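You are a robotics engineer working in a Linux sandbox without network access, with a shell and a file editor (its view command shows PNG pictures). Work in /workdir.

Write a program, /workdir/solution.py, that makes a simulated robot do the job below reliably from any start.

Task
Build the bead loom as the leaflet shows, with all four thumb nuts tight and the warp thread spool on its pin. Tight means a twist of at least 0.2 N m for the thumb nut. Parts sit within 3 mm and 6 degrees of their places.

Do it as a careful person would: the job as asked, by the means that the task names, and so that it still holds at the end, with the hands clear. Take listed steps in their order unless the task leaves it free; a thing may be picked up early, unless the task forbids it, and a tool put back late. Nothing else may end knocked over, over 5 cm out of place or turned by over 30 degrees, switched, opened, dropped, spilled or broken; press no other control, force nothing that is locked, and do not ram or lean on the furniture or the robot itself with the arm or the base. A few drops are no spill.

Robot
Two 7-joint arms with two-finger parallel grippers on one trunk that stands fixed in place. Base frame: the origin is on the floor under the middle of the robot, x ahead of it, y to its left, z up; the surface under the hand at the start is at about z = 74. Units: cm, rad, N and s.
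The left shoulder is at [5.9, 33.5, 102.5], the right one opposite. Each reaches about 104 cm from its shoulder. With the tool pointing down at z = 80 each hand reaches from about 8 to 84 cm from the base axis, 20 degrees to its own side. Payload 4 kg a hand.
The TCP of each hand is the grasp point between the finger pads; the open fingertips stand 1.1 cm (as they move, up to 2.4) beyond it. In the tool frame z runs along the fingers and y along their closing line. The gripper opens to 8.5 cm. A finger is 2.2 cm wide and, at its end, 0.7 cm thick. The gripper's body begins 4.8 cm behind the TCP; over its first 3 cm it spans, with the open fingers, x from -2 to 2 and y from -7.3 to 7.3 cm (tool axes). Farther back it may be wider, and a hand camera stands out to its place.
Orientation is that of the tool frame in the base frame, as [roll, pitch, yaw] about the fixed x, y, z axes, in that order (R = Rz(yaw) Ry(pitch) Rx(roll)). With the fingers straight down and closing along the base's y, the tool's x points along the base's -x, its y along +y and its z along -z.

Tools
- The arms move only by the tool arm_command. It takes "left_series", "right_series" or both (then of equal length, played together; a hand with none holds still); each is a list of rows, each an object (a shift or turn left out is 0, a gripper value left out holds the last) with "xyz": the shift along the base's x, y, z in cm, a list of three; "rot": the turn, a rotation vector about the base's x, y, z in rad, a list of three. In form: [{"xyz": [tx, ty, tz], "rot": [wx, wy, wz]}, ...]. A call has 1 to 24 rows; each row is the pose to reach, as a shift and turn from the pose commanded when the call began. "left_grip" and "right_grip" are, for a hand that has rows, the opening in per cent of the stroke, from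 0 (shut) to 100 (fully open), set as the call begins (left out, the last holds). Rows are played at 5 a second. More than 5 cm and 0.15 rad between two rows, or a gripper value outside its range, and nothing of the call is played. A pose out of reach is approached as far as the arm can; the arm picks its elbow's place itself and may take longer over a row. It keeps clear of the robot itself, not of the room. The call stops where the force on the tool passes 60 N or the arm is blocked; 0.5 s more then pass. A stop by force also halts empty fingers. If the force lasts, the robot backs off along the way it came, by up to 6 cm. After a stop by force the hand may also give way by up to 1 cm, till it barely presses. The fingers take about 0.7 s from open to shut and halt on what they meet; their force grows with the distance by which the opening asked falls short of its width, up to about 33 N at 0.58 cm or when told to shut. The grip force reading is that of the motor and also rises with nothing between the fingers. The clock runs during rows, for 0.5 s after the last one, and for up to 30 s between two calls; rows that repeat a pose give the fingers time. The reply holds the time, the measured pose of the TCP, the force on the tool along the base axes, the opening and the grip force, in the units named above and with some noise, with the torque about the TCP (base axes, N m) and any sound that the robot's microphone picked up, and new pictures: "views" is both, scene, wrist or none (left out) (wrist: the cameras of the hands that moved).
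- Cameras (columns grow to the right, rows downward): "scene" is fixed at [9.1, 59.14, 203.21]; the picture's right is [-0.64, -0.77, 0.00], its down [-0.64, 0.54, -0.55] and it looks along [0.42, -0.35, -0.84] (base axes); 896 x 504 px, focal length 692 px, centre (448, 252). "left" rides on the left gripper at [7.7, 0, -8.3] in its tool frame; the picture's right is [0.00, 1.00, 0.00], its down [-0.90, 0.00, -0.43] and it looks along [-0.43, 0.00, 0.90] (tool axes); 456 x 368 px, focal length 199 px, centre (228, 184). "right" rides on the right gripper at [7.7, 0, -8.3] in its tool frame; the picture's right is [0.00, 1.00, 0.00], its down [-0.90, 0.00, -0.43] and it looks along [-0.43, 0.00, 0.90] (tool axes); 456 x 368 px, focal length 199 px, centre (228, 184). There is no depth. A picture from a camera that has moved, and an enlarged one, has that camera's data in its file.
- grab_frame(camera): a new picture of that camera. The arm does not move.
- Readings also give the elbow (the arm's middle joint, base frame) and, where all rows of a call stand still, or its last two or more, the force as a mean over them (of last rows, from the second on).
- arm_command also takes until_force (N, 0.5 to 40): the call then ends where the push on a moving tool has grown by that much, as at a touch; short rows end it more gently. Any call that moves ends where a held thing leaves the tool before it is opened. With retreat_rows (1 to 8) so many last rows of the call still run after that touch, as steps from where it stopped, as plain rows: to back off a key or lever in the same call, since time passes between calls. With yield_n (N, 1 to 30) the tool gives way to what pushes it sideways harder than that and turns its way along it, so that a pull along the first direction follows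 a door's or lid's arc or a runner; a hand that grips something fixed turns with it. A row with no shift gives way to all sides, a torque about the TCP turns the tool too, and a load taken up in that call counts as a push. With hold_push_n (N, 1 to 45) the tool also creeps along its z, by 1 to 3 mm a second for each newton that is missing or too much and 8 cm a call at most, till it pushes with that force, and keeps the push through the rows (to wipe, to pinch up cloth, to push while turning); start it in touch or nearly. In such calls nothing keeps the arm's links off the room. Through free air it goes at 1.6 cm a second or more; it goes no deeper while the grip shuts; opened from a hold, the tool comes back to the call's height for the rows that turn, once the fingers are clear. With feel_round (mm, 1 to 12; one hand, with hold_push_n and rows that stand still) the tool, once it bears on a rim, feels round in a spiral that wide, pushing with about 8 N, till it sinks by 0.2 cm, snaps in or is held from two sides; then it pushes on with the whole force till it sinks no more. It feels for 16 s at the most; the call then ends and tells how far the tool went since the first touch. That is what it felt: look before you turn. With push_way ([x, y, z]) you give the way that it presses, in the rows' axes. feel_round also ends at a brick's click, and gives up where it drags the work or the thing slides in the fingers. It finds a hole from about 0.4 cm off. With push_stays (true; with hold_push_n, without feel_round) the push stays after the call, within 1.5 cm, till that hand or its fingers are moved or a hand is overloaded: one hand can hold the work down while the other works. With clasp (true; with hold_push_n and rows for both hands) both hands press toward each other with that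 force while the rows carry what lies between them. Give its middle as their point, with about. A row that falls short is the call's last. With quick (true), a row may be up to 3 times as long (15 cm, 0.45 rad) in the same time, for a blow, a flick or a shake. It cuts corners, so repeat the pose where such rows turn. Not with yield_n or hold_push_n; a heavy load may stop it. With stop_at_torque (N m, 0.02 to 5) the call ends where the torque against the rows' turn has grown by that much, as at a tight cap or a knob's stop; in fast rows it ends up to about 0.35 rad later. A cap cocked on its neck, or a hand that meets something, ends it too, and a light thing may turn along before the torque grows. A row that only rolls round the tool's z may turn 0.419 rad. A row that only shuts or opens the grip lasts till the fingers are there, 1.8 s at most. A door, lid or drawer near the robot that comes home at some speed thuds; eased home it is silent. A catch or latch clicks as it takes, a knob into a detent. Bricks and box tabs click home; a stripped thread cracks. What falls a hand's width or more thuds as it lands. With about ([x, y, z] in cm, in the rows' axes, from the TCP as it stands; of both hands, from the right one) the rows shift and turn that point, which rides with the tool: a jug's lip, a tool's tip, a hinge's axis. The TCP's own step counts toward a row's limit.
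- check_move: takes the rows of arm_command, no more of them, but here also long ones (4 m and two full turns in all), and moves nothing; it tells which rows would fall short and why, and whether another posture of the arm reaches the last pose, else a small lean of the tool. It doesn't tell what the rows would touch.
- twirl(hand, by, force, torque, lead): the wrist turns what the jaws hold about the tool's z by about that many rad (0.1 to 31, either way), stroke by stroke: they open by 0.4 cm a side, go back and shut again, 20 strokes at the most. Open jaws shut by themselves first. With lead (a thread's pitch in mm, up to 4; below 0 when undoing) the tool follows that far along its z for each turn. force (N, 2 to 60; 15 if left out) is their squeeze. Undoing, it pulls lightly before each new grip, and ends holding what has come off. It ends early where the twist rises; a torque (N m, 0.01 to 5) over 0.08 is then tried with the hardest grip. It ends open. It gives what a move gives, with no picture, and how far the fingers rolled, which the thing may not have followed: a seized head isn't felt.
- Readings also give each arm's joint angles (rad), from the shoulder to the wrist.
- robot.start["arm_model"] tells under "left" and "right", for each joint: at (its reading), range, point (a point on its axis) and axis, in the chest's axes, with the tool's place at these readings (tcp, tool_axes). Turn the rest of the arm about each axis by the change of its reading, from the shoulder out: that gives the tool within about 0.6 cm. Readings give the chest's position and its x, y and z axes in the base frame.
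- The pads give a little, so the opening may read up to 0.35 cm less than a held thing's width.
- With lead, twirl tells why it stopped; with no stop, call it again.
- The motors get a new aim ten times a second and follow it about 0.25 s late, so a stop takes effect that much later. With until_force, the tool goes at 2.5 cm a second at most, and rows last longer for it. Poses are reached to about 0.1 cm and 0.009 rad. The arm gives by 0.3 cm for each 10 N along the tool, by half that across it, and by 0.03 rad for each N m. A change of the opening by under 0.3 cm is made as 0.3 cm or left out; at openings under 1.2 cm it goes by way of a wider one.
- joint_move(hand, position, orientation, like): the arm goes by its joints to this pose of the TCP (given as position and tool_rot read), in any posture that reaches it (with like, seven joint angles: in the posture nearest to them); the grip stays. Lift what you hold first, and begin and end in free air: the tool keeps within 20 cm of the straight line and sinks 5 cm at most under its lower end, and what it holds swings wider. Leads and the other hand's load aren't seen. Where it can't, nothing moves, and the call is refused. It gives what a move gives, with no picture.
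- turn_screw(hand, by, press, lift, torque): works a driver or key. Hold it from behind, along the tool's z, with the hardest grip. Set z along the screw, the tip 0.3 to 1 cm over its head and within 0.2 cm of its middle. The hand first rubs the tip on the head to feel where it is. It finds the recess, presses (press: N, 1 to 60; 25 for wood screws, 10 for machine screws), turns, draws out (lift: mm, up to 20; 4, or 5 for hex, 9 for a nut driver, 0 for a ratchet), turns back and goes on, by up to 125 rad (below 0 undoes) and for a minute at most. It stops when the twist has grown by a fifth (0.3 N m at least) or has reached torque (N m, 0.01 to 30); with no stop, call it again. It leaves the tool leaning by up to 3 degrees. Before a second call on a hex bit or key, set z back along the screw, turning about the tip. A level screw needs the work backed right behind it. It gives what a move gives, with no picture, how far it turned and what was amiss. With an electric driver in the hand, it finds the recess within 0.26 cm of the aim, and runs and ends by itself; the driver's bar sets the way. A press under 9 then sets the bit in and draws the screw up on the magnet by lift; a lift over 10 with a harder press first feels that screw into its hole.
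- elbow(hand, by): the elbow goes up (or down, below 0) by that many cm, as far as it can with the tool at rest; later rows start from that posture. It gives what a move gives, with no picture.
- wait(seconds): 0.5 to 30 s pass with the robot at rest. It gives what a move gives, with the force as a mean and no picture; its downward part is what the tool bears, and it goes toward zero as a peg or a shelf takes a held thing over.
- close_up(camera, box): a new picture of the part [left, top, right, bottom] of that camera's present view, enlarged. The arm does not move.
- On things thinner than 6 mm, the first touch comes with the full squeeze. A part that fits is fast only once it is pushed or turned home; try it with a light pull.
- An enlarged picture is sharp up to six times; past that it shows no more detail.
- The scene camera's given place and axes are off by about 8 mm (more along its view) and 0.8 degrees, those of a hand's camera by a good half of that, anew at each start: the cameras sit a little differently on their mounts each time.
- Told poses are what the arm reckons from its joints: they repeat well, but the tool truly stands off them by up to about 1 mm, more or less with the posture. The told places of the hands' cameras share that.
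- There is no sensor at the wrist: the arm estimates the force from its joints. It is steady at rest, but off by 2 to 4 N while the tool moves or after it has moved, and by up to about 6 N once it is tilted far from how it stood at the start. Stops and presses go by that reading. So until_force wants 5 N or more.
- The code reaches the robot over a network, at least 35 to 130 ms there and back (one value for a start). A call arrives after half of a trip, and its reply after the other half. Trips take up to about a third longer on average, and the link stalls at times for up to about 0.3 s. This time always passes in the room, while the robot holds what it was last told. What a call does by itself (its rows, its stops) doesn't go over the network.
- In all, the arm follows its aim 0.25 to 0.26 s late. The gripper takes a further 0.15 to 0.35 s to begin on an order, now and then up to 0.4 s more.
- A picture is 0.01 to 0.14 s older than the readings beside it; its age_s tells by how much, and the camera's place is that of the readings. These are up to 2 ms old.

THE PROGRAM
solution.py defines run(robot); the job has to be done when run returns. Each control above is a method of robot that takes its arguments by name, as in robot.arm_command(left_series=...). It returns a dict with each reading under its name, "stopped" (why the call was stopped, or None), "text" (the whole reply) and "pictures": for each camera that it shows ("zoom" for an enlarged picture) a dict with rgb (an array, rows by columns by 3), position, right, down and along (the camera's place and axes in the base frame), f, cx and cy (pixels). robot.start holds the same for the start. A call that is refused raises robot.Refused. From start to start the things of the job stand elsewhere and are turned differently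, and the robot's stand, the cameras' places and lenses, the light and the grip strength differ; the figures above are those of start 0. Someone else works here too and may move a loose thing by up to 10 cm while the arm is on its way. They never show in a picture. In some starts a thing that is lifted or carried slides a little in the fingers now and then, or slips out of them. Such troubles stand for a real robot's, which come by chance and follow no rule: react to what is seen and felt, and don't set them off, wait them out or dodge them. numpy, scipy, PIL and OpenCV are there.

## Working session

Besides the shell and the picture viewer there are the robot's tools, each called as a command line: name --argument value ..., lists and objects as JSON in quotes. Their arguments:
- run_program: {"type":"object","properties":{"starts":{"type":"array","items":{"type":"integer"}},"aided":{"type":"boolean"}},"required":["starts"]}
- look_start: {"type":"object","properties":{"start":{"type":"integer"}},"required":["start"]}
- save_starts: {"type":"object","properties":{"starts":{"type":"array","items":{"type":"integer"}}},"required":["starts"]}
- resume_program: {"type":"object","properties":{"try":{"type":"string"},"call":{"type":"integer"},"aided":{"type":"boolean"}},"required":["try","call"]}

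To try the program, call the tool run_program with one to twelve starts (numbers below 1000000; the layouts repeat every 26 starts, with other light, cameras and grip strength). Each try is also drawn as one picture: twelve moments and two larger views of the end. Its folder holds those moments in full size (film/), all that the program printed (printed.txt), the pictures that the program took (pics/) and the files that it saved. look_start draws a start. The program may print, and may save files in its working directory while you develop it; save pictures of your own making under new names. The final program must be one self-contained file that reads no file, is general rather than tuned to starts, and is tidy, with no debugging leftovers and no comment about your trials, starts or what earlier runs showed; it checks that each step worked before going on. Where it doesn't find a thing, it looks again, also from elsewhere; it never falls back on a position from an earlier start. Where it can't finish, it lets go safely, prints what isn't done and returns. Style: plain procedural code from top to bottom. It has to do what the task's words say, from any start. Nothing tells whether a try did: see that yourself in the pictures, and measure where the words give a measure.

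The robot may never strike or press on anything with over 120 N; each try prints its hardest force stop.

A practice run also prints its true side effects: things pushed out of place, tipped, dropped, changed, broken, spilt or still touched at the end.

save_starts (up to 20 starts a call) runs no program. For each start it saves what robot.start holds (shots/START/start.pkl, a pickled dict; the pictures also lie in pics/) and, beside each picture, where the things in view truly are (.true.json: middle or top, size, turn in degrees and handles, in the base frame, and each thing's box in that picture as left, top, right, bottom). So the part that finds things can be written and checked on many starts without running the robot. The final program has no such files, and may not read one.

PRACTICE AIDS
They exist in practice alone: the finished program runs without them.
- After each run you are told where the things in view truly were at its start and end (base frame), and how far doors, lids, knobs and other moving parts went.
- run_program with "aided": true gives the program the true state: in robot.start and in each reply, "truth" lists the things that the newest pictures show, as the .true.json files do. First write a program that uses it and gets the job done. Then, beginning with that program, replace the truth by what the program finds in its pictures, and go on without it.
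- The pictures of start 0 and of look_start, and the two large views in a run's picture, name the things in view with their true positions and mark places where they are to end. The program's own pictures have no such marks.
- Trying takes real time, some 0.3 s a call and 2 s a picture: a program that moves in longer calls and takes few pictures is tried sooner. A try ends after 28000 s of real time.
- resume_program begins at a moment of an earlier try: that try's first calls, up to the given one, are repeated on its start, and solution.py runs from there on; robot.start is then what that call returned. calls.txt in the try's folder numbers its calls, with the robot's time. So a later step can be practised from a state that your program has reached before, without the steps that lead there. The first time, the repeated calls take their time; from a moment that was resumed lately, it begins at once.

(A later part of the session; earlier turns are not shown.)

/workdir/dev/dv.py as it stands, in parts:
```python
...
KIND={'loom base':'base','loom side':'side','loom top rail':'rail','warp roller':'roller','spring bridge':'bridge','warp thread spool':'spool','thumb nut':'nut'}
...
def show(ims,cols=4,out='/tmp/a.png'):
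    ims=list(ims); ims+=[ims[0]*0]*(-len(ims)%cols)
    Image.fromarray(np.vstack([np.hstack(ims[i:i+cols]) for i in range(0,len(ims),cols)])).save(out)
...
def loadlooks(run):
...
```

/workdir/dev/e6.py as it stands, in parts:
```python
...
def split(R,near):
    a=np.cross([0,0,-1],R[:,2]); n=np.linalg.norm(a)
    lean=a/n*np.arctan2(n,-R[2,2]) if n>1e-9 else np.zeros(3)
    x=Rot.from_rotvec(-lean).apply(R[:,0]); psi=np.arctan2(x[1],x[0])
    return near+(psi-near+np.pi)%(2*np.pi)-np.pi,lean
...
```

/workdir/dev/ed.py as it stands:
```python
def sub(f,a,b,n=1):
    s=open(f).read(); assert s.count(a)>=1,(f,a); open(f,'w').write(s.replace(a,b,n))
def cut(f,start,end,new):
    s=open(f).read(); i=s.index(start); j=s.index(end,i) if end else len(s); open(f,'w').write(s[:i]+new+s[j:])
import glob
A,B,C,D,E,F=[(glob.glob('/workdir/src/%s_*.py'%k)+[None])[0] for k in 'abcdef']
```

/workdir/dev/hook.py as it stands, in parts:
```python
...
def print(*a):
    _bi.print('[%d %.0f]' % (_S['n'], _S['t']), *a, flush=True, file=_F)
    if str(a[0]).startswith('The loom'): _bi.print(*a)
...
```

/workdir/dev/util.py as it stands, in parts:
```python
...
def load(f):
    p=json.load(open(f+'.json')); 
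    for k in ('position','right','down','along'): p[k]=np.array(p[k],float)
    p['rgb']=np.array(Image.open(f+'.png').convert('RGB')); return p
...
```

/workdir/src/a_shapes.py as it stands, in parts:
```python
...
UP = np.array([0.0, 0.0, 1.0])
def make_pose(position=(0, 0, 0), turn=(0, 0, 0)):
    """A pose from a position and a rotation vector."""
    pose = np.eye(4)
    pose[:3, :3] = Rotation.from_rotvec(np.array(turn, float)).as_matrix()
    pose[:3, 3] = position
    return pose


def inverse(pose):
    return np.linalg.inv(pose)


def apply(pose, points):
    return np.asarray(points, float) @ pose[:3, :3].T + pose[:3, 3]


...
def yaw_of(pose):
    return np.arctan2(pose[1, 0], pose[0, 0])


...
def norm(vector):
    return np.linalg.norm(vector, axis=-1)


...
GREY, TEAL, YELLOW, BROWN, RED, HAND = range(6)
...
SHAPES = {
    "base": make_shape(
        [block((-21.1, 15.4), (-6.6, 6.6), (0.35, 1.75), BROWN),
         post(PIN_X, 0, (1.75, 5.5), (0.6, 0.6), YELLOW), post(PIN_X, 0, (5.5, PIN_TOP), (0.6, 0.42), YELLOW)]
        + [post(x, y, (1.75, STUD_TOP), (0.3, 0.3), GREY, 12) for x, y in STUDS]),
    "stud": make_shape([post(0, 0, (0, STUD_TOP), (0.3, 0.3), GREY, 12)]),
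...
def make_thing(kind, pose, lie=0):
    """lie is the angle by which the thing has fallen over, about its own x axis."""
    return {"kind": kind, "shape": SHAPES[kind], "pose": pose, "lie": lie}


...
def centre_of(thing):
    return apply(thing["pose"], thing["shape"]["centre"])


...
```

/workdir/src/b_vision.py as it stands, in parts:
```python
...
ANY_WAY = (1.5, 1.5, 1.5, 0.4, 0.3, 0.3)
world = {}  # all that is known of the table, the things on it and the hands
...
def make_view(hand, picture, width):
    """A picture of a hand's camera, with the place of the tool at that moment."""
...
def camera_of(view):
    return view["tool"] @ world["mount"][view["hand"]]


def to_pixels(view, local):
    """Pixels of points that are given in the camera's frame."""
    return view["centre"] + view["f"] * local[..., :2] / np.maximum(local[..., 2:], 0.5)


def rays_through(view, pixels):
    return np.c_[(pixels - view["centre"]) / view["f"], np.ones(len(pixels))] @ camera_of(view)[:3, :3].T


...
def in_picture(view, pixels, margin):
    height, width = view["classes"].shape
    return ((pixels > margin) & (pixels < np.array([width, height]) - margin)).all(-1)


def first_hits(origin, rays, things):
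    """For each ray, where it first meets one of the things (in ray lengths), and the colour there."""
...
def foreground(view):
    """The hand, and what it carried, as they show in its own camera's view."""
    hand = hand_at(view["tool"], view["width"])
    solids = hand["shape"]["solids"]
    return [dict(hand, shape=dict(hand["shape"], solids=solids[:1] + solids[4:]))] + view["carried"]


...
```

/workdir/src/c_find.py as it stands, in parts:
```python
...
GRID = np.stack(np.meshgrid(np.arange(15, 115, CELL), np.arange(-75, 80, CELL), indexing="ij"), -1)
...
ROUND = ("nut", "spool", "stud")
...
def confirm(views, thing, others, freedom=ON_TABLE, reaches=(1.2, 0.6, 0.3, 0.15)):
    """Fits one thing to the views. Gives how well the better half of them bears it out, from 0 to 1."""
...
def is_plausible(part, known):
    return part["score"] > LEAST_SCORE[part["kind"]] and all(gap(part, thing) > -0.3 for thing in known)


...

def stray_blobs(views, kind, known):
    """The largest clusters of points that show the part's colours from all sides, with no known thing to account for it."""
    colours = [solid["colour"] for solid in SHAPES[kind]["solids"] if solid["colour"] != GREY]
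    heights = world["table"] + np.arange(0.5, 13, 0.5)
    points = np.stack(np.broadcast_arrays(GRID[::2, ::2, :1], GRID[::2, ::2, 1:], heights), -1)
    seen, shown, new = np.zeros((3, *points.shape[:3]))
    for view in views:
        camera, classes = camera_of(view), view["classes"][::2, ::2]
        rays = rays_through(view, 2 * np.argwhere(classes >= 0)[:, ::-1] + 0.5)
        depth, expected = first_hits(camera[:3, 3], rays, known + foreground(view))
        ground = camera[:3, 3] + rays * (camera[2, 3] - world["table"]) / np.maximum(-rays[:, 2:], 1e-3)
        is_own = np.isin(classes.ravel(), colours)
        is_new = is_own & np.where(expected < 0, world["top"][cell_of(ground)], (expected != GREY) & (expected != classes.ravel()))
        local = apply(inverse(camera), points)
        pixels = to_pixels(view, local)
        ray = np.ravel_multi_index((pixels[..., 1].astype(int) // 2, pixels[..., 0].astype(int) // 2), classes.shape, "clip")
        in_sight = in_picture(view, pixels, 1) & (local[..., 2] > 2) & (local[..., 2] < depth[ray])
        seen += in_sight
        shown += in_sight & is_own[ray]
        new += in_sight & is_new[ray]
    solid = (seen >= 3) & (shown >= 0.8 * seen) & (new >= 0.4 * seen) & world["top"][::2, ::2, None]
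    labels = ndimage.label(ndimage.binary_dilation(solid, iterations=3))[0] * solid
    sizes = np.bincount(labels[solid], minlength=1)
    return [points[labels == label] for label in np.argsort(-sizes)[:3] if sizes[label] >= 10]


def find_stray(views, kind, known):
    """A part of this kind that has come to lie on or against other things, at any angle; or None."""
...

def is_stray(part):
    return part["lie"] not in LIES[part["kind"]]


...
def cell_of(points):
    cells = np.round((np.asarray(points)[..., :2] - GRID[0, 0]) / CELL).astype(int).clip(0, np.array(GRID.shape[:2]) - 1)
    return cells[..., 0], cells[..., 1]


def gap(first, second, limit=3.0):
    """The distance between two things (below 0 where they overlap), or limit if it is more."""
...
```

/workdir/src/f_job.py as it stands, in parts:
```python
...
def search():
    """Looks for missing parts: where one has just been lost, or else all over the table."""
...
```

View /tmp/a.png

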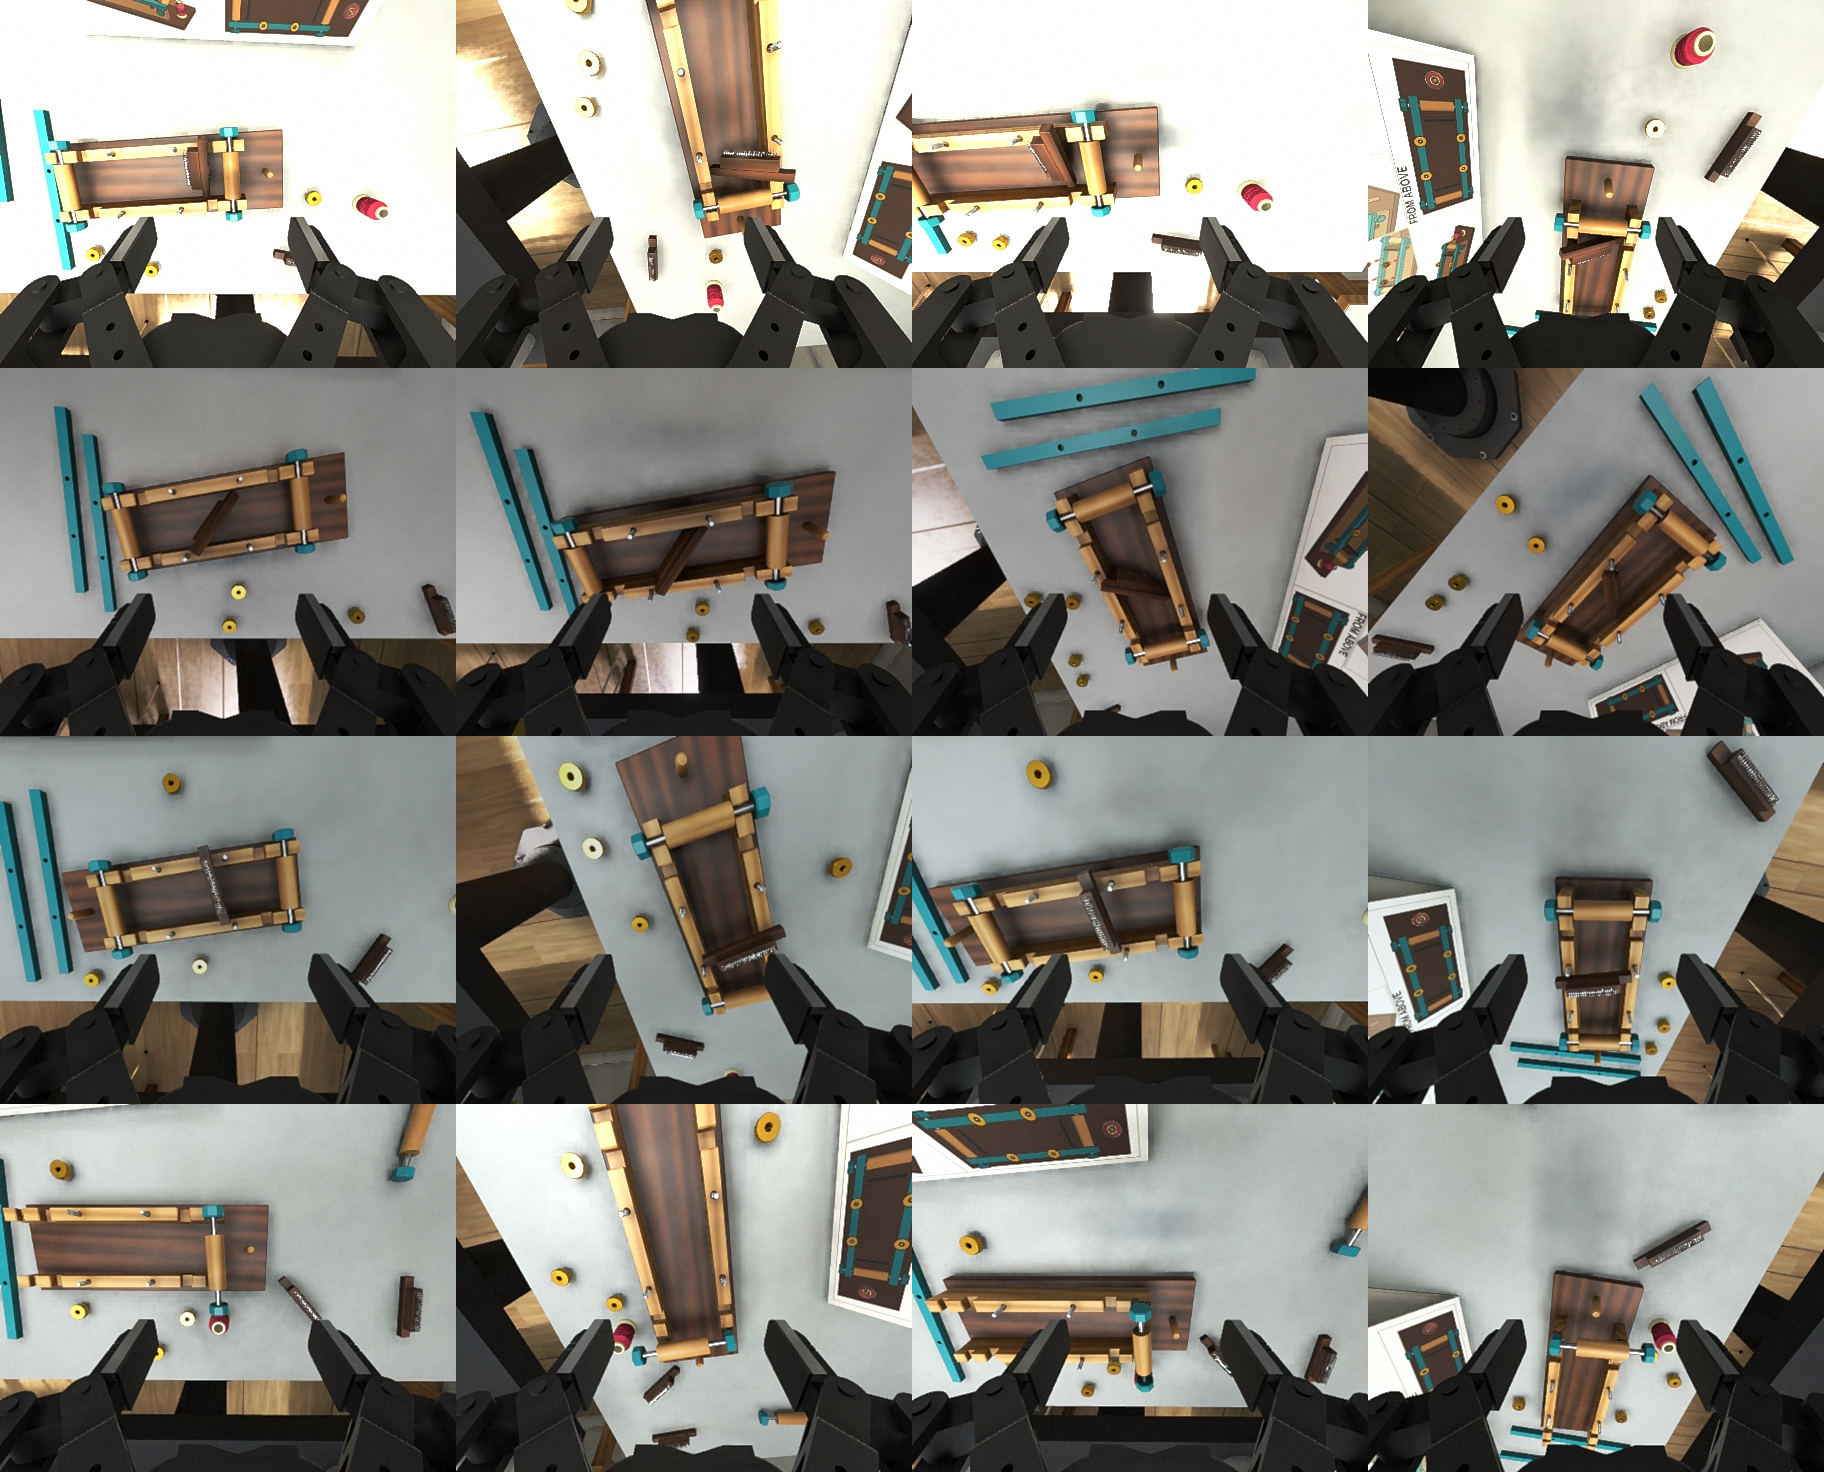

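```bash
cd /workdir && cat > dev/strayset.py <<'EOF'
exec(open('dev/dv.py').read())
import re
NAME={v:k for k,v in KIND.items()}
cases=[]
for run in sorted(glob.glob('runs/020_start*')):
    run=run.split('/')[1]
    L=loadlooks(run); lines=open('runs/%s/log.txt'%run).read().splitlines()
    last=0
    for ln in lines:
        n=int(re.match(r'\[(\d+)',ln).group(1)) if ln.startswith('[') else None
        m=re.search(r'strays (\w+)',ln)
        if m:
            kind=m.group(1)
            ls=[l for l in L if last<l['n']<=n]
            if not ls: continue
            T=ls[-1]['T']
            tr={}
            for l in ls:
                for t in l['truth'] or []:
                    if t['name']==NAME[kind] and all(norm(centre_of(k)-np.array(t['centre']))>1.0 for k in T if k['kind']==kind): tr[tuple(np.round(t['centre']))]=t
            cases.append(dict(run=run,n=n,kind=kind,views=[l['view'] for l in ls],T=T,truth=list(tr.values()),mount=dict(world['mount']),gains=world['gains']))
            print(run,n,kind,len(ls),[(t['centre'],t['yaw'],t.get('tilt')) for t in tr.values()])
        if n and ('Trying' in ln or 'strays' in ln or 'seated' in ln or ' put ' in ln): last=n
pickle.dump(cases,open('/tmp/strays.pkl','wb'))
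EOF
python3 dev/strayset.py
```

```text
bash:  5540 Killed                     python3 dev/strayset.py
```

```bash
cd /workdir && free -g | head -2; cat > dev/strayset.py <<'EOF'
exec(open('dev/dv.py').read())
import re,os
NAME={v:k for k,v in KIND.items()}
os.makedirs('/tmp/st',exist_ok=True)
for run in sys.argv[1:]:
    L,g=pickle.load(open('/workdir/runs/%s/looks.pkl'%run,'rb')); lines=open('runs/%s/log.txt'%run).read().splitlines()
    last=0; cnt=0
    for ln in lines:
        n=int(re.match(r'\[(\d+)',ln).group(1)) if ln.startswith('[') else None
        m=re.search(r'strays (\w+)',ln)
        if m:
            kind=m.group(1)
            ls=[l for l in L if last<l['n']<=n]
            if not ls or len(ls)>10 or cnt>12: last=n; continue
            T=[make_thing(*t) for t in ls[-1]['things']]
            tr={}
            for l in ls:
                for t in l['truth'] or []:
                    if t['name']==NAME[kind] and all(norm(centre_of(k)-np.array(t['centre']))>1.0 for k in T if k['kind']==kind): tr[tuple(np.round(t['centre']))]=t
            mount={l['hand']:l['mount'] for l in L}; cnt+=1
            pickle.dump(dict(run=run,n=n,kind=kind,looks=[{k:l[k] for k in('hand','pic','width')} for l in ls],things=ls[-1]['things'],truth=list(tr.values()),mount=mount,gains=g),open('/tmp/st/%s_%04d.pkl'%(run,n),'wb'))
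            print(run,n,kind,len(ls),[(t['centre'],t['yaw'],t.get('tilt')) for t in tr.values()])
        if n and ('Trying' in ln or 'strays' in ln or 'seated' in ln or ' put ' in ln): last=n
EOF
python3 dev/strayset.py 020_start27 020_start33 020_start35 020_start37 020_start40 020_start43
cat >> dev/dv.py <<'EOF'

def loadcase(f):
    c=pickle.load(open(f,'rb'))
    world.update(gains=c['gains'],table=74.0,mount=c['mount'],top=(GRID[...,0]>38)&(GRID[...,0]<100)&(abs(GRID[...,1])<65))
    c['views']=[make_view(l['hand'],l['pic'],l['width']) for l in c['looks']]; c['T']=[make_thing(*t) for t in c['things']]
    return c
EOF
```

```text
               total        used        free      shared  buff/cache   available
Mem:               3           0           3           0           0           3
020_start27 77 side 8 [([63.8, 10.4, 77.8], -80.0, 0)]
020_start27 166 side 8 [([62.2, 9.6, 79.0], 65.0, 71)]
020_start27 314 roller 8 [([68.2, 19.5, 81.0], -98.0, 153)]
020_start27 391 roller 7 [([62.1, 3.5, 80.6], -92.0, 139)]
020_start27 859 bridge 7 [([61.2, 5.6, 79.2], -3.0, 77)]
020_start27 953 rail 8 [([63.6, 14.7, 82.7], -76.0, 0)]
020_start27 1042 rail 8 [([55.0, 10.7, 79.3], -126.0, 66)]
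020_start27 1226 nut 8 [([61.2, 11.0, 76.6], 101.0, 0)]
020_start27 1323 nut 8 [([62.9, 18.4, 76.6], 93.0, 0)]
020_start27 1352 nut 8 [([63.0, 18.5, 76.6], 94.0, 0)]
020_start27 1382 nut 8 [([63.2, 20.2, 76.6], 54.0, 0)]
020_start33 117 side 8 [([69.8, 1.8, 77.8], -82.0, 0)]
020_start33 207 side 7 [([62.7, -2.5, 79.8], -102.0, 12)]
020_start33 295 roller 8 [([65.8, -10.3, 79.0], -82.0, 27)]
020_start33 366 roller 8 [([65.8, -10.2, 79.0], -80.0, 81)]
020_start33 459 roller 8 [([62.2, 11.7, 79.1], 54.0, 32)]
020_start33 604 bridge 7 [([65.9, -3.2, 81.5], -73.0, 0)]
020_start35 75 side 7 [([55.4, 6.9, 77.8], -88.0, 0)]
020_start35 163 side 7 [([46.0, 7.8, 77.8], -45.0, 38)]
020_start35 255 roller 7 [([52.1, -7.5, 81.0], 93.0, 1)]
020_start37 75 side 7 [([58.8, 3.4, 76.6], -82.0, 90)]
020_start40 77 side 8 [([65.8, 12.3, 77.8], 107.0, 0)]
020_start40 168 side 8 [([58.1, 14.0, 77.8], 131.0, 0)]
020_start40 258 roller 8 [([64.4, 6.0, 79.7], 82.0, 150)]
020_start40 354 roller 8 [([62.1, 22.4, 81.0], 105.0, 108)]
020_start40 628 bridge 7 [([65.5, 7.5, 79.2], 4.0, 88)]
020_start40 658 bridge 8 [([65.5, 7.5, 79.2], 4.0, 88)]
020_start40 687 bridge 8 [([65.5, 7.5, 79.2], 4.0, 88)]
020_start40 881 bridge 8 [([63.3, 7.1, 76.5], -25.0, 90)]
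020_start40 1081 bridge 8 [([63.3, 7.1, 76.5], -25.0, 90)]
020_start43 104 side 8 [([72.0, 16.0, 77.8], 75.0, 0)]
020_start43 192 side 8 [([57.1, 13.2, 76.4], -92.0, 77)]
020_start43 320 roller 7 [([68.6, -2.4, 77.1], 154.0, 116)]
020_start43 418 roller 8 [([63.2, 25.2, 81.0], 111.0, 112)]
020_start43 498 bridge 8 [([66.9, 14.8, 78.4], -132.0, 150)]
020_start43 532 bridge 8 [([66.3, 14.6, 76.5], -171.0, 90)]
020_start43 795 bridge 8 [([66.3, 14.6, 76.5], -171.0, 90)]
020_start43 923 bridge 8 [([66.3, 14.6, 76.5], -171.0, 90)]
```

```bash
cd /workdir && cat > dev/strayeval.py <<'EOF'
exec(open('dev/dv.py').read())
import builtins
_p=builtins.print
def print(*a): pass
fs=sorted(glob.glob('/tmp/st/*.pkl'))
k=int(sys.argv[1]); kinds=sys.argv[2:]
for f in fs[k::2] if k<2 else fs:
    c=loadcase(f)
    if kinds and c['kind'] not in kinds: continue
    t0=time.process_time(); p=find_stray(c['views'],c['kind'],c['T']); tr=c['truth'][0]
    _p(f[-20:-4],c['kind'].ljust(6),tr['centre'],tr['yaw'],tr.get('tilt'),'->',None if p is None else ('err %.2f'%norm(centre_of(p)-tr['centre']),'%.2f'%p['score'],'lie %.0f'%np.degrees(p['lie']),'yaw %.0f'%np.degrees(yaw_of(p['pose']))),'%.0fs'%(time.process_time()-t0),flush=True)
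EOF
(python3 dev/strayeval.py 0 > /tmp/e0.txt & python3 dev/strayeval.py 1 > /tmp/e1.txt; wait); cat /tmp/e0.txt /tmp/e1.txt | sort -k2,2
```

```text
020_start27_0859 bridge [61.2, 5.6, 79.2] -3.0 77 -> ('err 0.47', '0.54', 'lie -125', 'yaw -115') 4s
020_start33_0604 bridge [65.9, -3.2, 81.5] -73.0 0 -> ('err 4.84', '0.64', 'lie 176', 'yaw -79') 6s
020_start40_0628 bridge [65.5, 7.5, 79.2] 4.0 88 -> ('err 13.50', '0.89', 'lie 16', 'yaw 94') 7s
020_start40_0658 bridge [65.5, 7.5, 79.2] 4.0 88 -> ('err 4.37', '0.62', 'lie -35', 'yaw -50') 6s
020_start40_0687 bridge [65.5, 7.5, 79.2] 4.0 88 -> None 5s
020_start40_0881 bridge [63.3, 7.1, 76.5] -25.0 90 -> None 4s
020_start40_1081 bridge [63.3, 7.1, 76.5] -25.0 90 -> None 2s
020_start43_0498 bridge [66.9, 14.8, 78.4] -132.0 150 -> ('err 2.14', '0.76', 'lie 125', 'yaw 106') 6s
020_start43_0532 bridge [66.3, 14.6, 76.5] -171.0 90 -> None 5s
020_start43_0795 bridge [66.3, 14.6, 76.5] -171.0 90 -> None 4s
020_start43_0923 bridge [66.3, 14.6, 76.5] -171.0 90 -> None 5s
020_start27_1226 nut    [61.2, 11.0, 76.6] 101.0 0 -> ('err 0.84', '0.83', 'lie 155', 'yaw 116') 12s
020_start27_1323 nut    [62.9, 18.4, 76.6] 93.0 0 -> ('err 1.28', '0.83', 'lie 166', 'yaw 88') 11s
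020_start27_1352 nut    [63.0, 18.5, 76.6] 94.0 0 -> ('err 0.66', '0.84', 'lie 143', 'yaw -117') 11s
020_start27_1382 nut    [63.2, 20.2, 76.6] 54.0 0 -> ('err 1.03', '0.84', 'lie 160', 'yaw -61') 12s
020_start27_0953 rail   [63.6, 14.7, 82.7] -76.0 0 -> ('err 0.06', '0.98', 'lie 0', 'yaw -76') 4s
020_start27_1042 rail   [55.0, 10.7, 79.3] -126.0 66 -> ('err 0.16', '0.98', 'lie 65', 'yaw 54') 5s
020_start27_0314 roller [68.2, 19.5, 81.0] -98.0 153 -> ('err 0.09', '0.96', 'lie 0', 'yaw -8') 3s
020_start27_0391 roller [62.1, 3.5, 80.6] -92.0 139 -> None 3s
020_start33_0295 roller [65.8, -10.3, 79.0] -82.0 27 -> None 3s
020_start33_0366 roller [65.8, -10.2, 79.0] -80.0 81 -> None 3s
020_start33_0459 roller [62.2, 11.7, 79.1] 54.0 32 -> None 3s
020_start35_0255 roller [52.1, -7.5, 81.0] 93.0 1 -> None 3s
020_start40_0258 roller [64.4, 6.0, 79.7] 82.0 150 -> ('err 0.07', '0.94', 'lie -28', 'yaw -4') 3s
020_start40_0354 roller [62.1, 22.4, 81.0] 105.0 108 -> None 3s
020_start43_0320 roller [68.6, -2.4, 77.1] 154.0 116 -> ('err 0.09', '0.95', 'lie -70', 'yaw -113') 3s
020_start43_0418 roller [63.2, 25.2, 81.0] 111.0 112 -> ('err 0.11', '0.94', 'lie -3', 'yaw 21') 3s
020_start27_0077 side   [63.8, 10.4, 77.8] -80.0 0 -> ('err 0.06', '0.98', 'lie -0', 'yaw 100') 11s
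020_start27_0166 side   [62.2, 9.6, 79.0] 65.0 71 -> ('err 0.08', '0.94', 'lie 71', 'yaw 65') 13s
020_start33_0117 side   [69.8, 1.8, 77.8] -82.0 0 -> ('err 0.05', '0.96', 'lie 0', 'yaw -82') 10s
020_start33_0207 side   [62.7, -2.5, 79.8] -102.0 12 -> ('err 0.08', '0.86', 'lie 171', 'yaw 78') 12s
020_start35_0075 side   [55.4, 6.9, 77.8] -88.0 0 -> ('err 0.05', '0.94', 'lie -1', 'yaw -88') 6s
020_start35_0163 side   [46.0, 7.8, 77.8] -45.0 38 -> None 6s
020_start37_0075 side   [58.8, 3.4, 76.6] -82.0 90 -> ('err 0.16', '0.91', 'lie -90', 'yaw 98') 12s
020_start40_0077 side   [65.8, 12.3, 77.8] 107.0 0 -> ('err 0.07', '0.97', 'lie -0', 'yaw -73') 10s
020_start40_0168 side   [58.1, 14.0, 77.8] 131.0 0 -> ('err 0.08', '0.86', 'lie 180', 'yaw -49') 13s
020_start43_0104 side   [72.0, 16.0, 77.8] 75.0 0 -> ('err 0.11', '0.98', 'lie 0', 'yaw 75') 12s
020_start43_0192 side   [57.1, 13.2, 76.4] -92.0 77 -> ('err 0.06', '0.94', 'lie -76', 'yaw 88') 11s
```

```bash
cd /workdir && cat > /tmp/s2.py <<'EOF'
exec(open('dev/dv.py').read())
ims=[]
for f in ('020_start40_0881','020_start43_0532','020_start33_0604'):
    c=loadcase('/tmp/st/%s.pkl'%f)
    for view in c['views'][-4::3]:
        camera=camera_of(view); H,W=view['classes'].shape
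        rays=rays_through(view,np.argwhere(view['classes']>=0)[:,::-1]+0.5)
        t0=time.time()
        depth,exp=first_hits(camera[:3,3],rays,c['T']+foreground(view))
        depth=np.minimum(depth,(camera[2,3]-74)/np.maximum(-rays[:,2],1e-3)).reshape(H,W).astype(np.float32); exp=exp.reshape(H,W)
        lap=np.abs(cv2.Laplacian(1/depth,-1))*depth
        known=cv2.dilate((lap>0.002).astype(np.uint8),np.ones((3,3)))
        s=cv2.GaussianBlur(np.log(view['rgb']+20),(0,0),0.7)
        g=np.sqrt((cv2.Sobel(s,-1,1,0)**2+cv2.Sobel(s,-1,0,1)**2).mean(2))/8
        e=np.clip(g/0.15,0,1)
        print(time.time()-t0)
        ims+=[view['rgb'].astype(np.uint8),np.dstack([e*255*(1-known),e*255*(1-known),e*255]).astype(np.uint8)]
show(ims,4)
EOF
python3 /tmp/s2.py
```

```text
0.22662734985351562
0.22281670570373535
0.21016216278076172
0.22406506538391113
0.25044918060302734
0.21463966369628906
```

View /tmp/a.png

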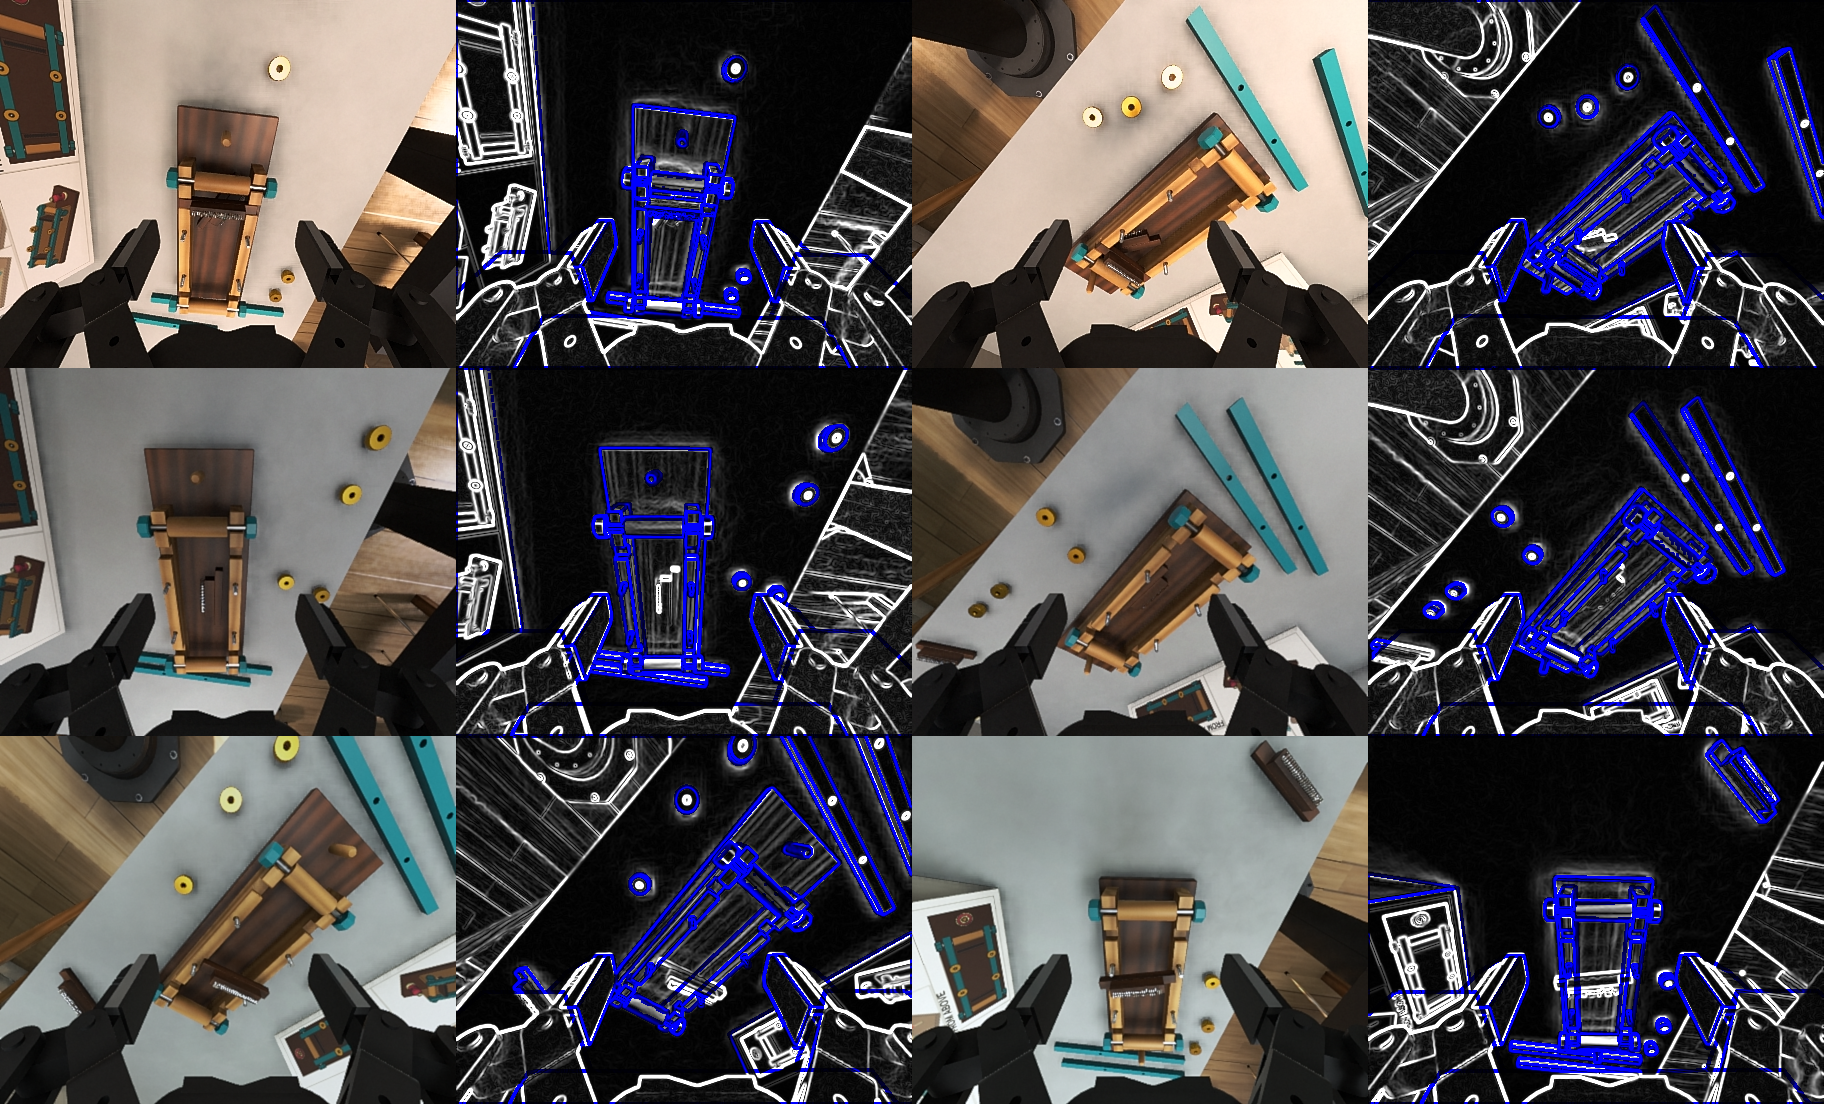

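```bash
cd /workdir && cp -r src src_020 && python3 - <<'EOF'
exec(open('dev/ed.py').read())
cut(C,'def stray_blobs','def is_stray','''def surprise(view, known):
    """What the known things don't account for in a view, as one picture for each colour; and their depth.

    A pixel counts for a colour that it shows unexpectedly, and against it where it shows what is expected.
    In place of grey, which stands for glittering steel, it counts for edges that no known thing has.
    """
    camera, classes = camera_of(view), view["classes"]
    rays = rays_through(view, np.argwhere(classes >= 0)[:, ::-1] + 0.5)
    depth, expected = first_hits(camera[:3, 3], rays, known + foreground(view))
    ground = (camera[2, 3] - world["table"]) / np.maximum(-rays[:, 2], 1e-3)
    is_plain = np.where(expected < 0, world["top"][cell_of(camera[:3, 3] + rays * ground[:, None])], expected != GREY)
    depth, expected, is_plain = (a.reshape(classes.shape) for a in (np.minimum(depth, ground), expected.clip(0), is_plain))
    shows = np.array([classes == colour for colour in range(HAND + 1)], float)
    shows[YELLOW] += 0.6 * shows[BROWN]  # pale wood in the shade
    gains = shows[:HAND] - np.take_along_axis(shows, expected[None], 0)
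    edges = norm(ndimage.gaussian_gradient_magnitude(np.log(view["rgb"] + 20), (0.9, 0.9, 0), axes=(0, 1)))
    is_smooth = ~ndimage.binary_dilation(np.abs(ndimage.laplace(1 / depth)) * depth > 0.002, iterations=2)
    gains[GREY] = is_smooth * (np.minimum(edges / 0.2, 1) - 0.25)
    return gains * (is_plain & (classes != HAND)), depth


def stray_poses(views, kind, known, point, count):
    """The poses near this point in which the part best explains what the known things don't, by a random search."""
    shape, step = SHAPES[kind], 0.3
    half = 12 + shape["radius"]
    corner = np.r_[point[:2] - half, world["table"]]
    cells = corner + step * np.moveaxis(np.mgrid[:2 * half // step, :2 * half // step, :13 // step], 0, -1)
    sums, seen = np.zeros((HAND, *cells.shape[:3]), np.float32), np.zeros(cells.shape[:3], np.float32)
    for view in views:
        gains, depth = surprise(view, known)
        local = apply(inverse(camera_of(view)), cells)
        pixels = to_pixels(view, local)
        rows, columns = (pixels[..., axis].astype(int).clip(0, depth.shape[1 - axis] - 1) for axis in (1, 0))
        in_sight = in_picture(view, pixels, 1) & (local[..., 2] > 2) & (local[..., 2] < depth[rows, columns])
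        sums += gains[:, rows, columns] * in_sight
        seen += in_sight
    evidence = np.pad((sums - 0.5) / (seen + 1), [(0, 0)] + [(1, 1)] * 3, constant_values=-1)
    marks = np.vstack([np.c_[0.75 * solid["edges"][:, :3] + 0.25 * solid["centre"] - shape["centre"], solid["edges"][:, 12]]
                       for solid in shape["solids"] if solid["colour"] != GREY or kind == "bridge"])
    colours = np.unique(marks[:, 3]).astype(int)
    marks = np.vstack([np.random.permutation(marks[marks[:, 3] == colour])[:30] for colour in colours])
    turns = Rotation.from_euler("xyz", np.random.uniform(-1, 1, (20000, 3)) * (np.pi, 0.7, np.pi))
    anchors = marks[np.random.randint(len(marks), size=len(turns))]
    seeds = {colour: cells.reshape(-1, 3)[np.argsort(-evidence[colour, 1:-1, 1:-1, 1:-1].ravel())[:1500]] for colour in colours}
    centres = np.array([seeds[colour][np.random.randint(1500)] for colour in anchors[:, 3]]) - turns.apply(anchors[:, :3])

    def scores_of(centres, turns):
        points = centres[:, None] + marks[:, :3] @ turns.as_matrix().transpose(0, 2, 1)
        index = (np.round((points - corner) / step).astype(int) + 1).clip(0, np.array(evidence.shape[1:]) - 1)
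        return evidence[marks[:, 3].astype(int), index[..., 0], index[..., 1], index[..., 2]].mean(1)

    scores = scores_of(centres, turns)
    best = np.argsort(-scores)[:1000]
    centres, turns, scores = centres[best], turns[best], scores[best]
    for size in np.geomspace(0.8, 0.1, 80):
        moved = centres + size * np.random.randn(len(best), 3)
        turned = turns * Rotation.from_rotvec(size * np.random.randn(len(best), 3) * (0.6, 1 / shape["radius"], 1 / shape["radius"]))
        trials = scores_of(moved, turned)
        better = trials > scores
        centres[better], turns[better], scores[better] = moved[better], turned[better], trials[better]
    poses = []
    for best in np.argsort(-scores):
        pose = make_pose(centres[best], turns[best].as_rotvec()) @ make_pose(-shape["centre"])
        if len(poses) < count and all(norm(apply(pose - other, shape["corners"])).mean() > 1 for other in poses):
            poses.append(pose)
            print('      ', centres[best], '%.2f' % scores[best], turns[best].as_euler('xyz', degrees=True).round())  #D
    return poses


def find_stray(views, kind, known, point):
    """A part of this kind that has come to lie on or against other things near this point, at any angle; or None."""
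    guesses = [make_thing(kind, pose) for pose in stray_poses(views, kind, known, point, 8)]
    for guess in guesses:
        confirm(views, guess, known, ANY_WAY, (1.2, 0.6, 0.3, 0.15))
    print('   strays', kind, [(centre_of(g).round(1), round(float(g['score']), 2), round(float(min(gap(g, t) for t in known)), 2)) for g in sorted(guesses, key=lambda g: -g['score'])[:3]])  #D
    part = max([guess for guess in guesses if is_plausible(guess, known)], key=lambda guess: guess["score"], default=None)
    if part is not None:
        if kind in ROUND:  # turn it about its own axis till its x is level
            part["pose"] = part["pose"] @ make_pose(turn=np.arctan2(-part["pose"][2, 0], part["pose"][2, 1]) * UP)
        part["lie"] = np.arctan2(part["pose"][2, 1], part["pose"][2, 2])
    return part


''')
EOF
python3 -c "import scipy,numpy,cv2;print(scipy.__version__,numpy.__version__,cv2.__version__)"
cat > /tmp/s3.py <<'EOF'
exec(open('dev/dv.py').read())
fs=sorted(glob.glob('/tmp/st/*.pkl'))
for f in fs[int(sys.argv[1])::2]:
    c=loadcase(f)
    if c['kind'] not in sys.argv[2:]: continue
    tr=c['truth'][0]; print(f[-20:-4],c['kind'],tr['centre'],tr['yaw'],tr.get('tilt'))
    t0=time.process_time(); stray_poses(c['views'],c['kind'],c['T'],np.array(tr['centre'])+(3,-4,0),3); print('%.0fs'%(time.process_time()-t0))
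EOF
(python3 /tmp/s3.py 0 roller bridge nut > /tmp/e0.txt & python3 /tmp/s3.py 1 roller bridge nut > /tmp/e1.txt; wait); cat /tmp/e0.txt /tmp/e1.txt
```

```text
1.16.1 2.3.5 4.12.0
020_start27_0314 roller [68.2, 19.5, 81.0] -98.0 153
       [68.245 19.641 81.142] 0.67 [112.  -0. 171.]
       [68.453 19.638 81.162] 0.67 [110.  -2.  -9.]
       [68.236 19.454 81.243] 0.66 [-61.   1. 172.]
10s
020_start27_0859 bridge [61.2, 5.6, 79.2] -3.0 77
       [62.195  5.857 78.731] 0.17 [-60.  29.  30.]
       [61.782  5.897 78.785] 0.16 [  45.  -32. -152.]
       [61.47   5.682 79.505] 0.15 [-61.  38.  26.]
10s
020_start27_1323 nut [62.9, 18.4, 76.6] 93.0 0
       [63.    18.335 77.765] 0.83 [ 173.  -30. -178.]
       [62.942 18.077 77.375] 0.83 [-73. -26. -17.]
       [62.996 18.567 77.628] 0.82 [-62. -21. 168.]
12s
020_start27_1382 nut [63.2, 20.2, 76.6] 54.0 0
       [63.524 20.146 77.225] 0.78 [137.  53. -13.]
       [63.305 19.946 77.436] 0.78 [161. -19. 133.]
       [63.564 19.99  77.066] 0.78 [  3.  33. 140.]
11s
020_start33_0366 roller [65.8, -10.2, 79.0] -80.0 81
       [ 65.59  -10.181  79.077] 0.78 [ 160.   -1. -169.]
       [ 65.732 -10.269  79.064] 0.78 [  93.   -1. -170.]
       [ 65.831 -10.122  79.2  ] 0.78 [-9.  4. 11.]
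11s
020_start33_0604 bridge [65.9, -3.2, 81.5] -73.0 0
       [66.477 -3.2   81.451] 0.23 [   6.    7. -156.]
       [65.346 -3.445 81.071] 0.23 [  -8.   22. -165.]
       [65.288 -2.95  81.436] 0.22 [ -30.   17. -178.]
9s
020_start40_0354 roller [62.1, 22.4, 81.0] 105.0 108
       [62.124 22.499 81.157] 0.73 [122.   0.  16.]
       [62.221 22.414 81.196] 0.73 [174.  -0.  16.]
       [62.162 22.465 80.922] 0.72 [ 125.   -2. -166.]
11s
020_start40_0658 bridge [65.5, 7.5, 79.2] 4.0 88
       [64.859  7.494 78.592] 0.24 [-62. -38.  -2.]
       [64.308  7.445 78.802] 0.23 [ 90.  40. 177.]
       [65.169  7.488 79.526] 0.23 [-86. -25.   0.]
9s
020_start40_0881 bridge [63.3, 7.1, 76.5] -25.0 90
       [63.022  9.413 78.048] 0.19 [-172.  -22. -123.]
       [62.791  8.693 78.211] 0.18 [ 179.   -1. -121.]
       [63.521  9.118 78.371] 0.18 [ 158.  -35. -116.]
10s
020_start43_0320 roller [68.6, -2.4, 77.1] 154.0 116
       [68.598 -2.438 77.128] 0.80 [-151.    1.   66.]
       [68.51  -2.408 77.15 ] 0.79 [-117.    1. -113.]
       [68.657 -2.497 77.294] 0.79 [  98.    5. -112.]
7s
020_start43_0498 bridge [66.9, 14.8, 78.4] -132.0 150
       [67.348 14.673 77.659] 0.15 [141.  -3. 145.]
       [66.366 15.529 78.878] 0.14 [149. -14. 144.]
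       [66.506 15.354 78.487] 0.14 [-151.   13.  -38.]
9s
020_start43_0795 bridge [66.3, 14.6, 76.5] -171.0 90
       [66.147 15.321 77.956] 0.17 [118.   2. 102.]
       [66.055 15.026 77.249] 0.16 [-93.  -2. -86.]
       [67.057 15.707 78.117] 0.16 [163.   7.  95.]
10s
020_start27_0391 roller [62.1, 3.5, 80.6] -92.0 139
       [62.17   3.437 80.923] 0.74 [-20.   3. 177.]
       [62.168  3.527 80.689] 0.74 [ 30.   2. 176.]
       [62.102  3.528 80.786] 0.74 [-113.    2.  178.]
8s
020_start27_1226 nut [61.2, 11.0, 76.6] 101.0 0
       [61.614 11.229 77.183] 0.83 [  43.   29. -123.]
       [61.499 10.949 77.273] 0.83 [143. -23. 172.]
       [61.601 11.162 77.436] 0.83 [-142.   14.   73.]
10s
020_start27_1352 nut [63.0, 18.5, 76.6] 94.0 0
       [63.065 18.373 77.825] 0.82 [-178.   15.  -51.]
       [63.126 18.399 77.662] 0.82 [-157.   -2.   90.]
       [63.052 18.381 77.281] 0.82 [-13.  15.  60.]
12s
020_start33_0295 roller [65.8, -10.3, 79.0] -82.0 27
       [ 65.542 -10.25   79.351] 0.79 [108.  -0.   8.]
       [ 65.582 -10.385  79.414] 0.79 [-155.   -0.    9.]
       [ 65.762 -10.231  79.35 ] 0.79 [ 166.    2. -173.]
11s
020_start33_0459 roller [62.2, 11.7, 79.1] 54.0 32
       [62.16  11.668 79.033] 0.80 [-178.   16.  153.]
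       [62.051 11.683 79.273] 0.80 [178. -16. -26.]
       [62.236 11.708 79.205] 0.79 [ 99. -16. -28.]
11s
020_start35_0255 roller [52.1, -7.5, 81.0] 93.0 1
       [52.312 -7.487 81.313] 0.71 [-160.    0. -178.]
       [52.292 -7.548 81.259] 0.71 [ 102.    0. -178.]
       [52.224 -7.59  81.284] 0.70 [-145.    1.    1.]
8s
020_start40_0258 roller [64.4, 6.0, 79.7] 82.0 150
       [64.516  6.137 79.763] 0.75 [-101.    6.   -2.]
       [64.52   5.987 79.705] 0.75 [-34.   4.  -1.]
       [64.306  6.133 79.601] 0.75 [-20. -11. 177.]
10s
020_start40_0628 bridge [65.5, 7.5, 79.2] 4.0 88
       [65.987  7.649 79.069] 0.21 [ 52.  34. 179.]
       [64.861  7.423 79.204] 0.21 [-89. -29.  -2.]
       [65.849  7.415 79.511] 0.20 [-70. -36.   0.]
7s
020_start40_0687 bridge [65.5, 7.5, 79.2] 4.0 88
       [65.737  7.759 79.117] 0.25 [-63. -38.  -6.]
       [64.877  7.497 78.97 ] 0.25 [-83. -28.   1.]
       [66.009  7.407 79.607] 0.24 [-90. -21.  -3.]
8s
020_start40_1081 bridge [63.3, 7.1, 76.5] -25.0 90
       [63.193  9.363 78.218] 0.19 [ 175.  -18. -113.]
       [63.035  9.077 78.21 ] 0.18 [ 177.   -3. -113.]
       [64.12   8.445 77.125] 0.18 [ 104.   -8. -117.]
9s
020_start43_0418 roller [63.2, 25.2, 81.0] 111.0 112
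       [63.368 25.277 81.228] 0.68 [58.  2. 20.]
       [63.19  25.285 80.905] 0.67 [   4.   -1. -159.]
       [63.215 25.361 81.041] 0.66 [ -47.   -2. -160.]
8s
020_start43_0532 bridge [66.3, 14.6, 76.5] -171.0 90
       [66.221 14.514 77.337] 0.16 [-88.   1. -82.]
       [66.153 14.916 77.465] 0.15 [97. 14. 92.]
       [66.22  14.161 77.007] 0.15 [ 85.  -1. 101.]
9s
020_start43_0923 bridge [66.3, 14.6, 76.5] -171.0 90
       [66.229 14.851 76.869] 0.18 [-74.  -2. -84.]
       [66.325 14.296 77.504] 0.17 [-104.    6.  -83.]
       [66.436 14.336 77.876] 0.17 [124.  -0.  99.]
9s
```

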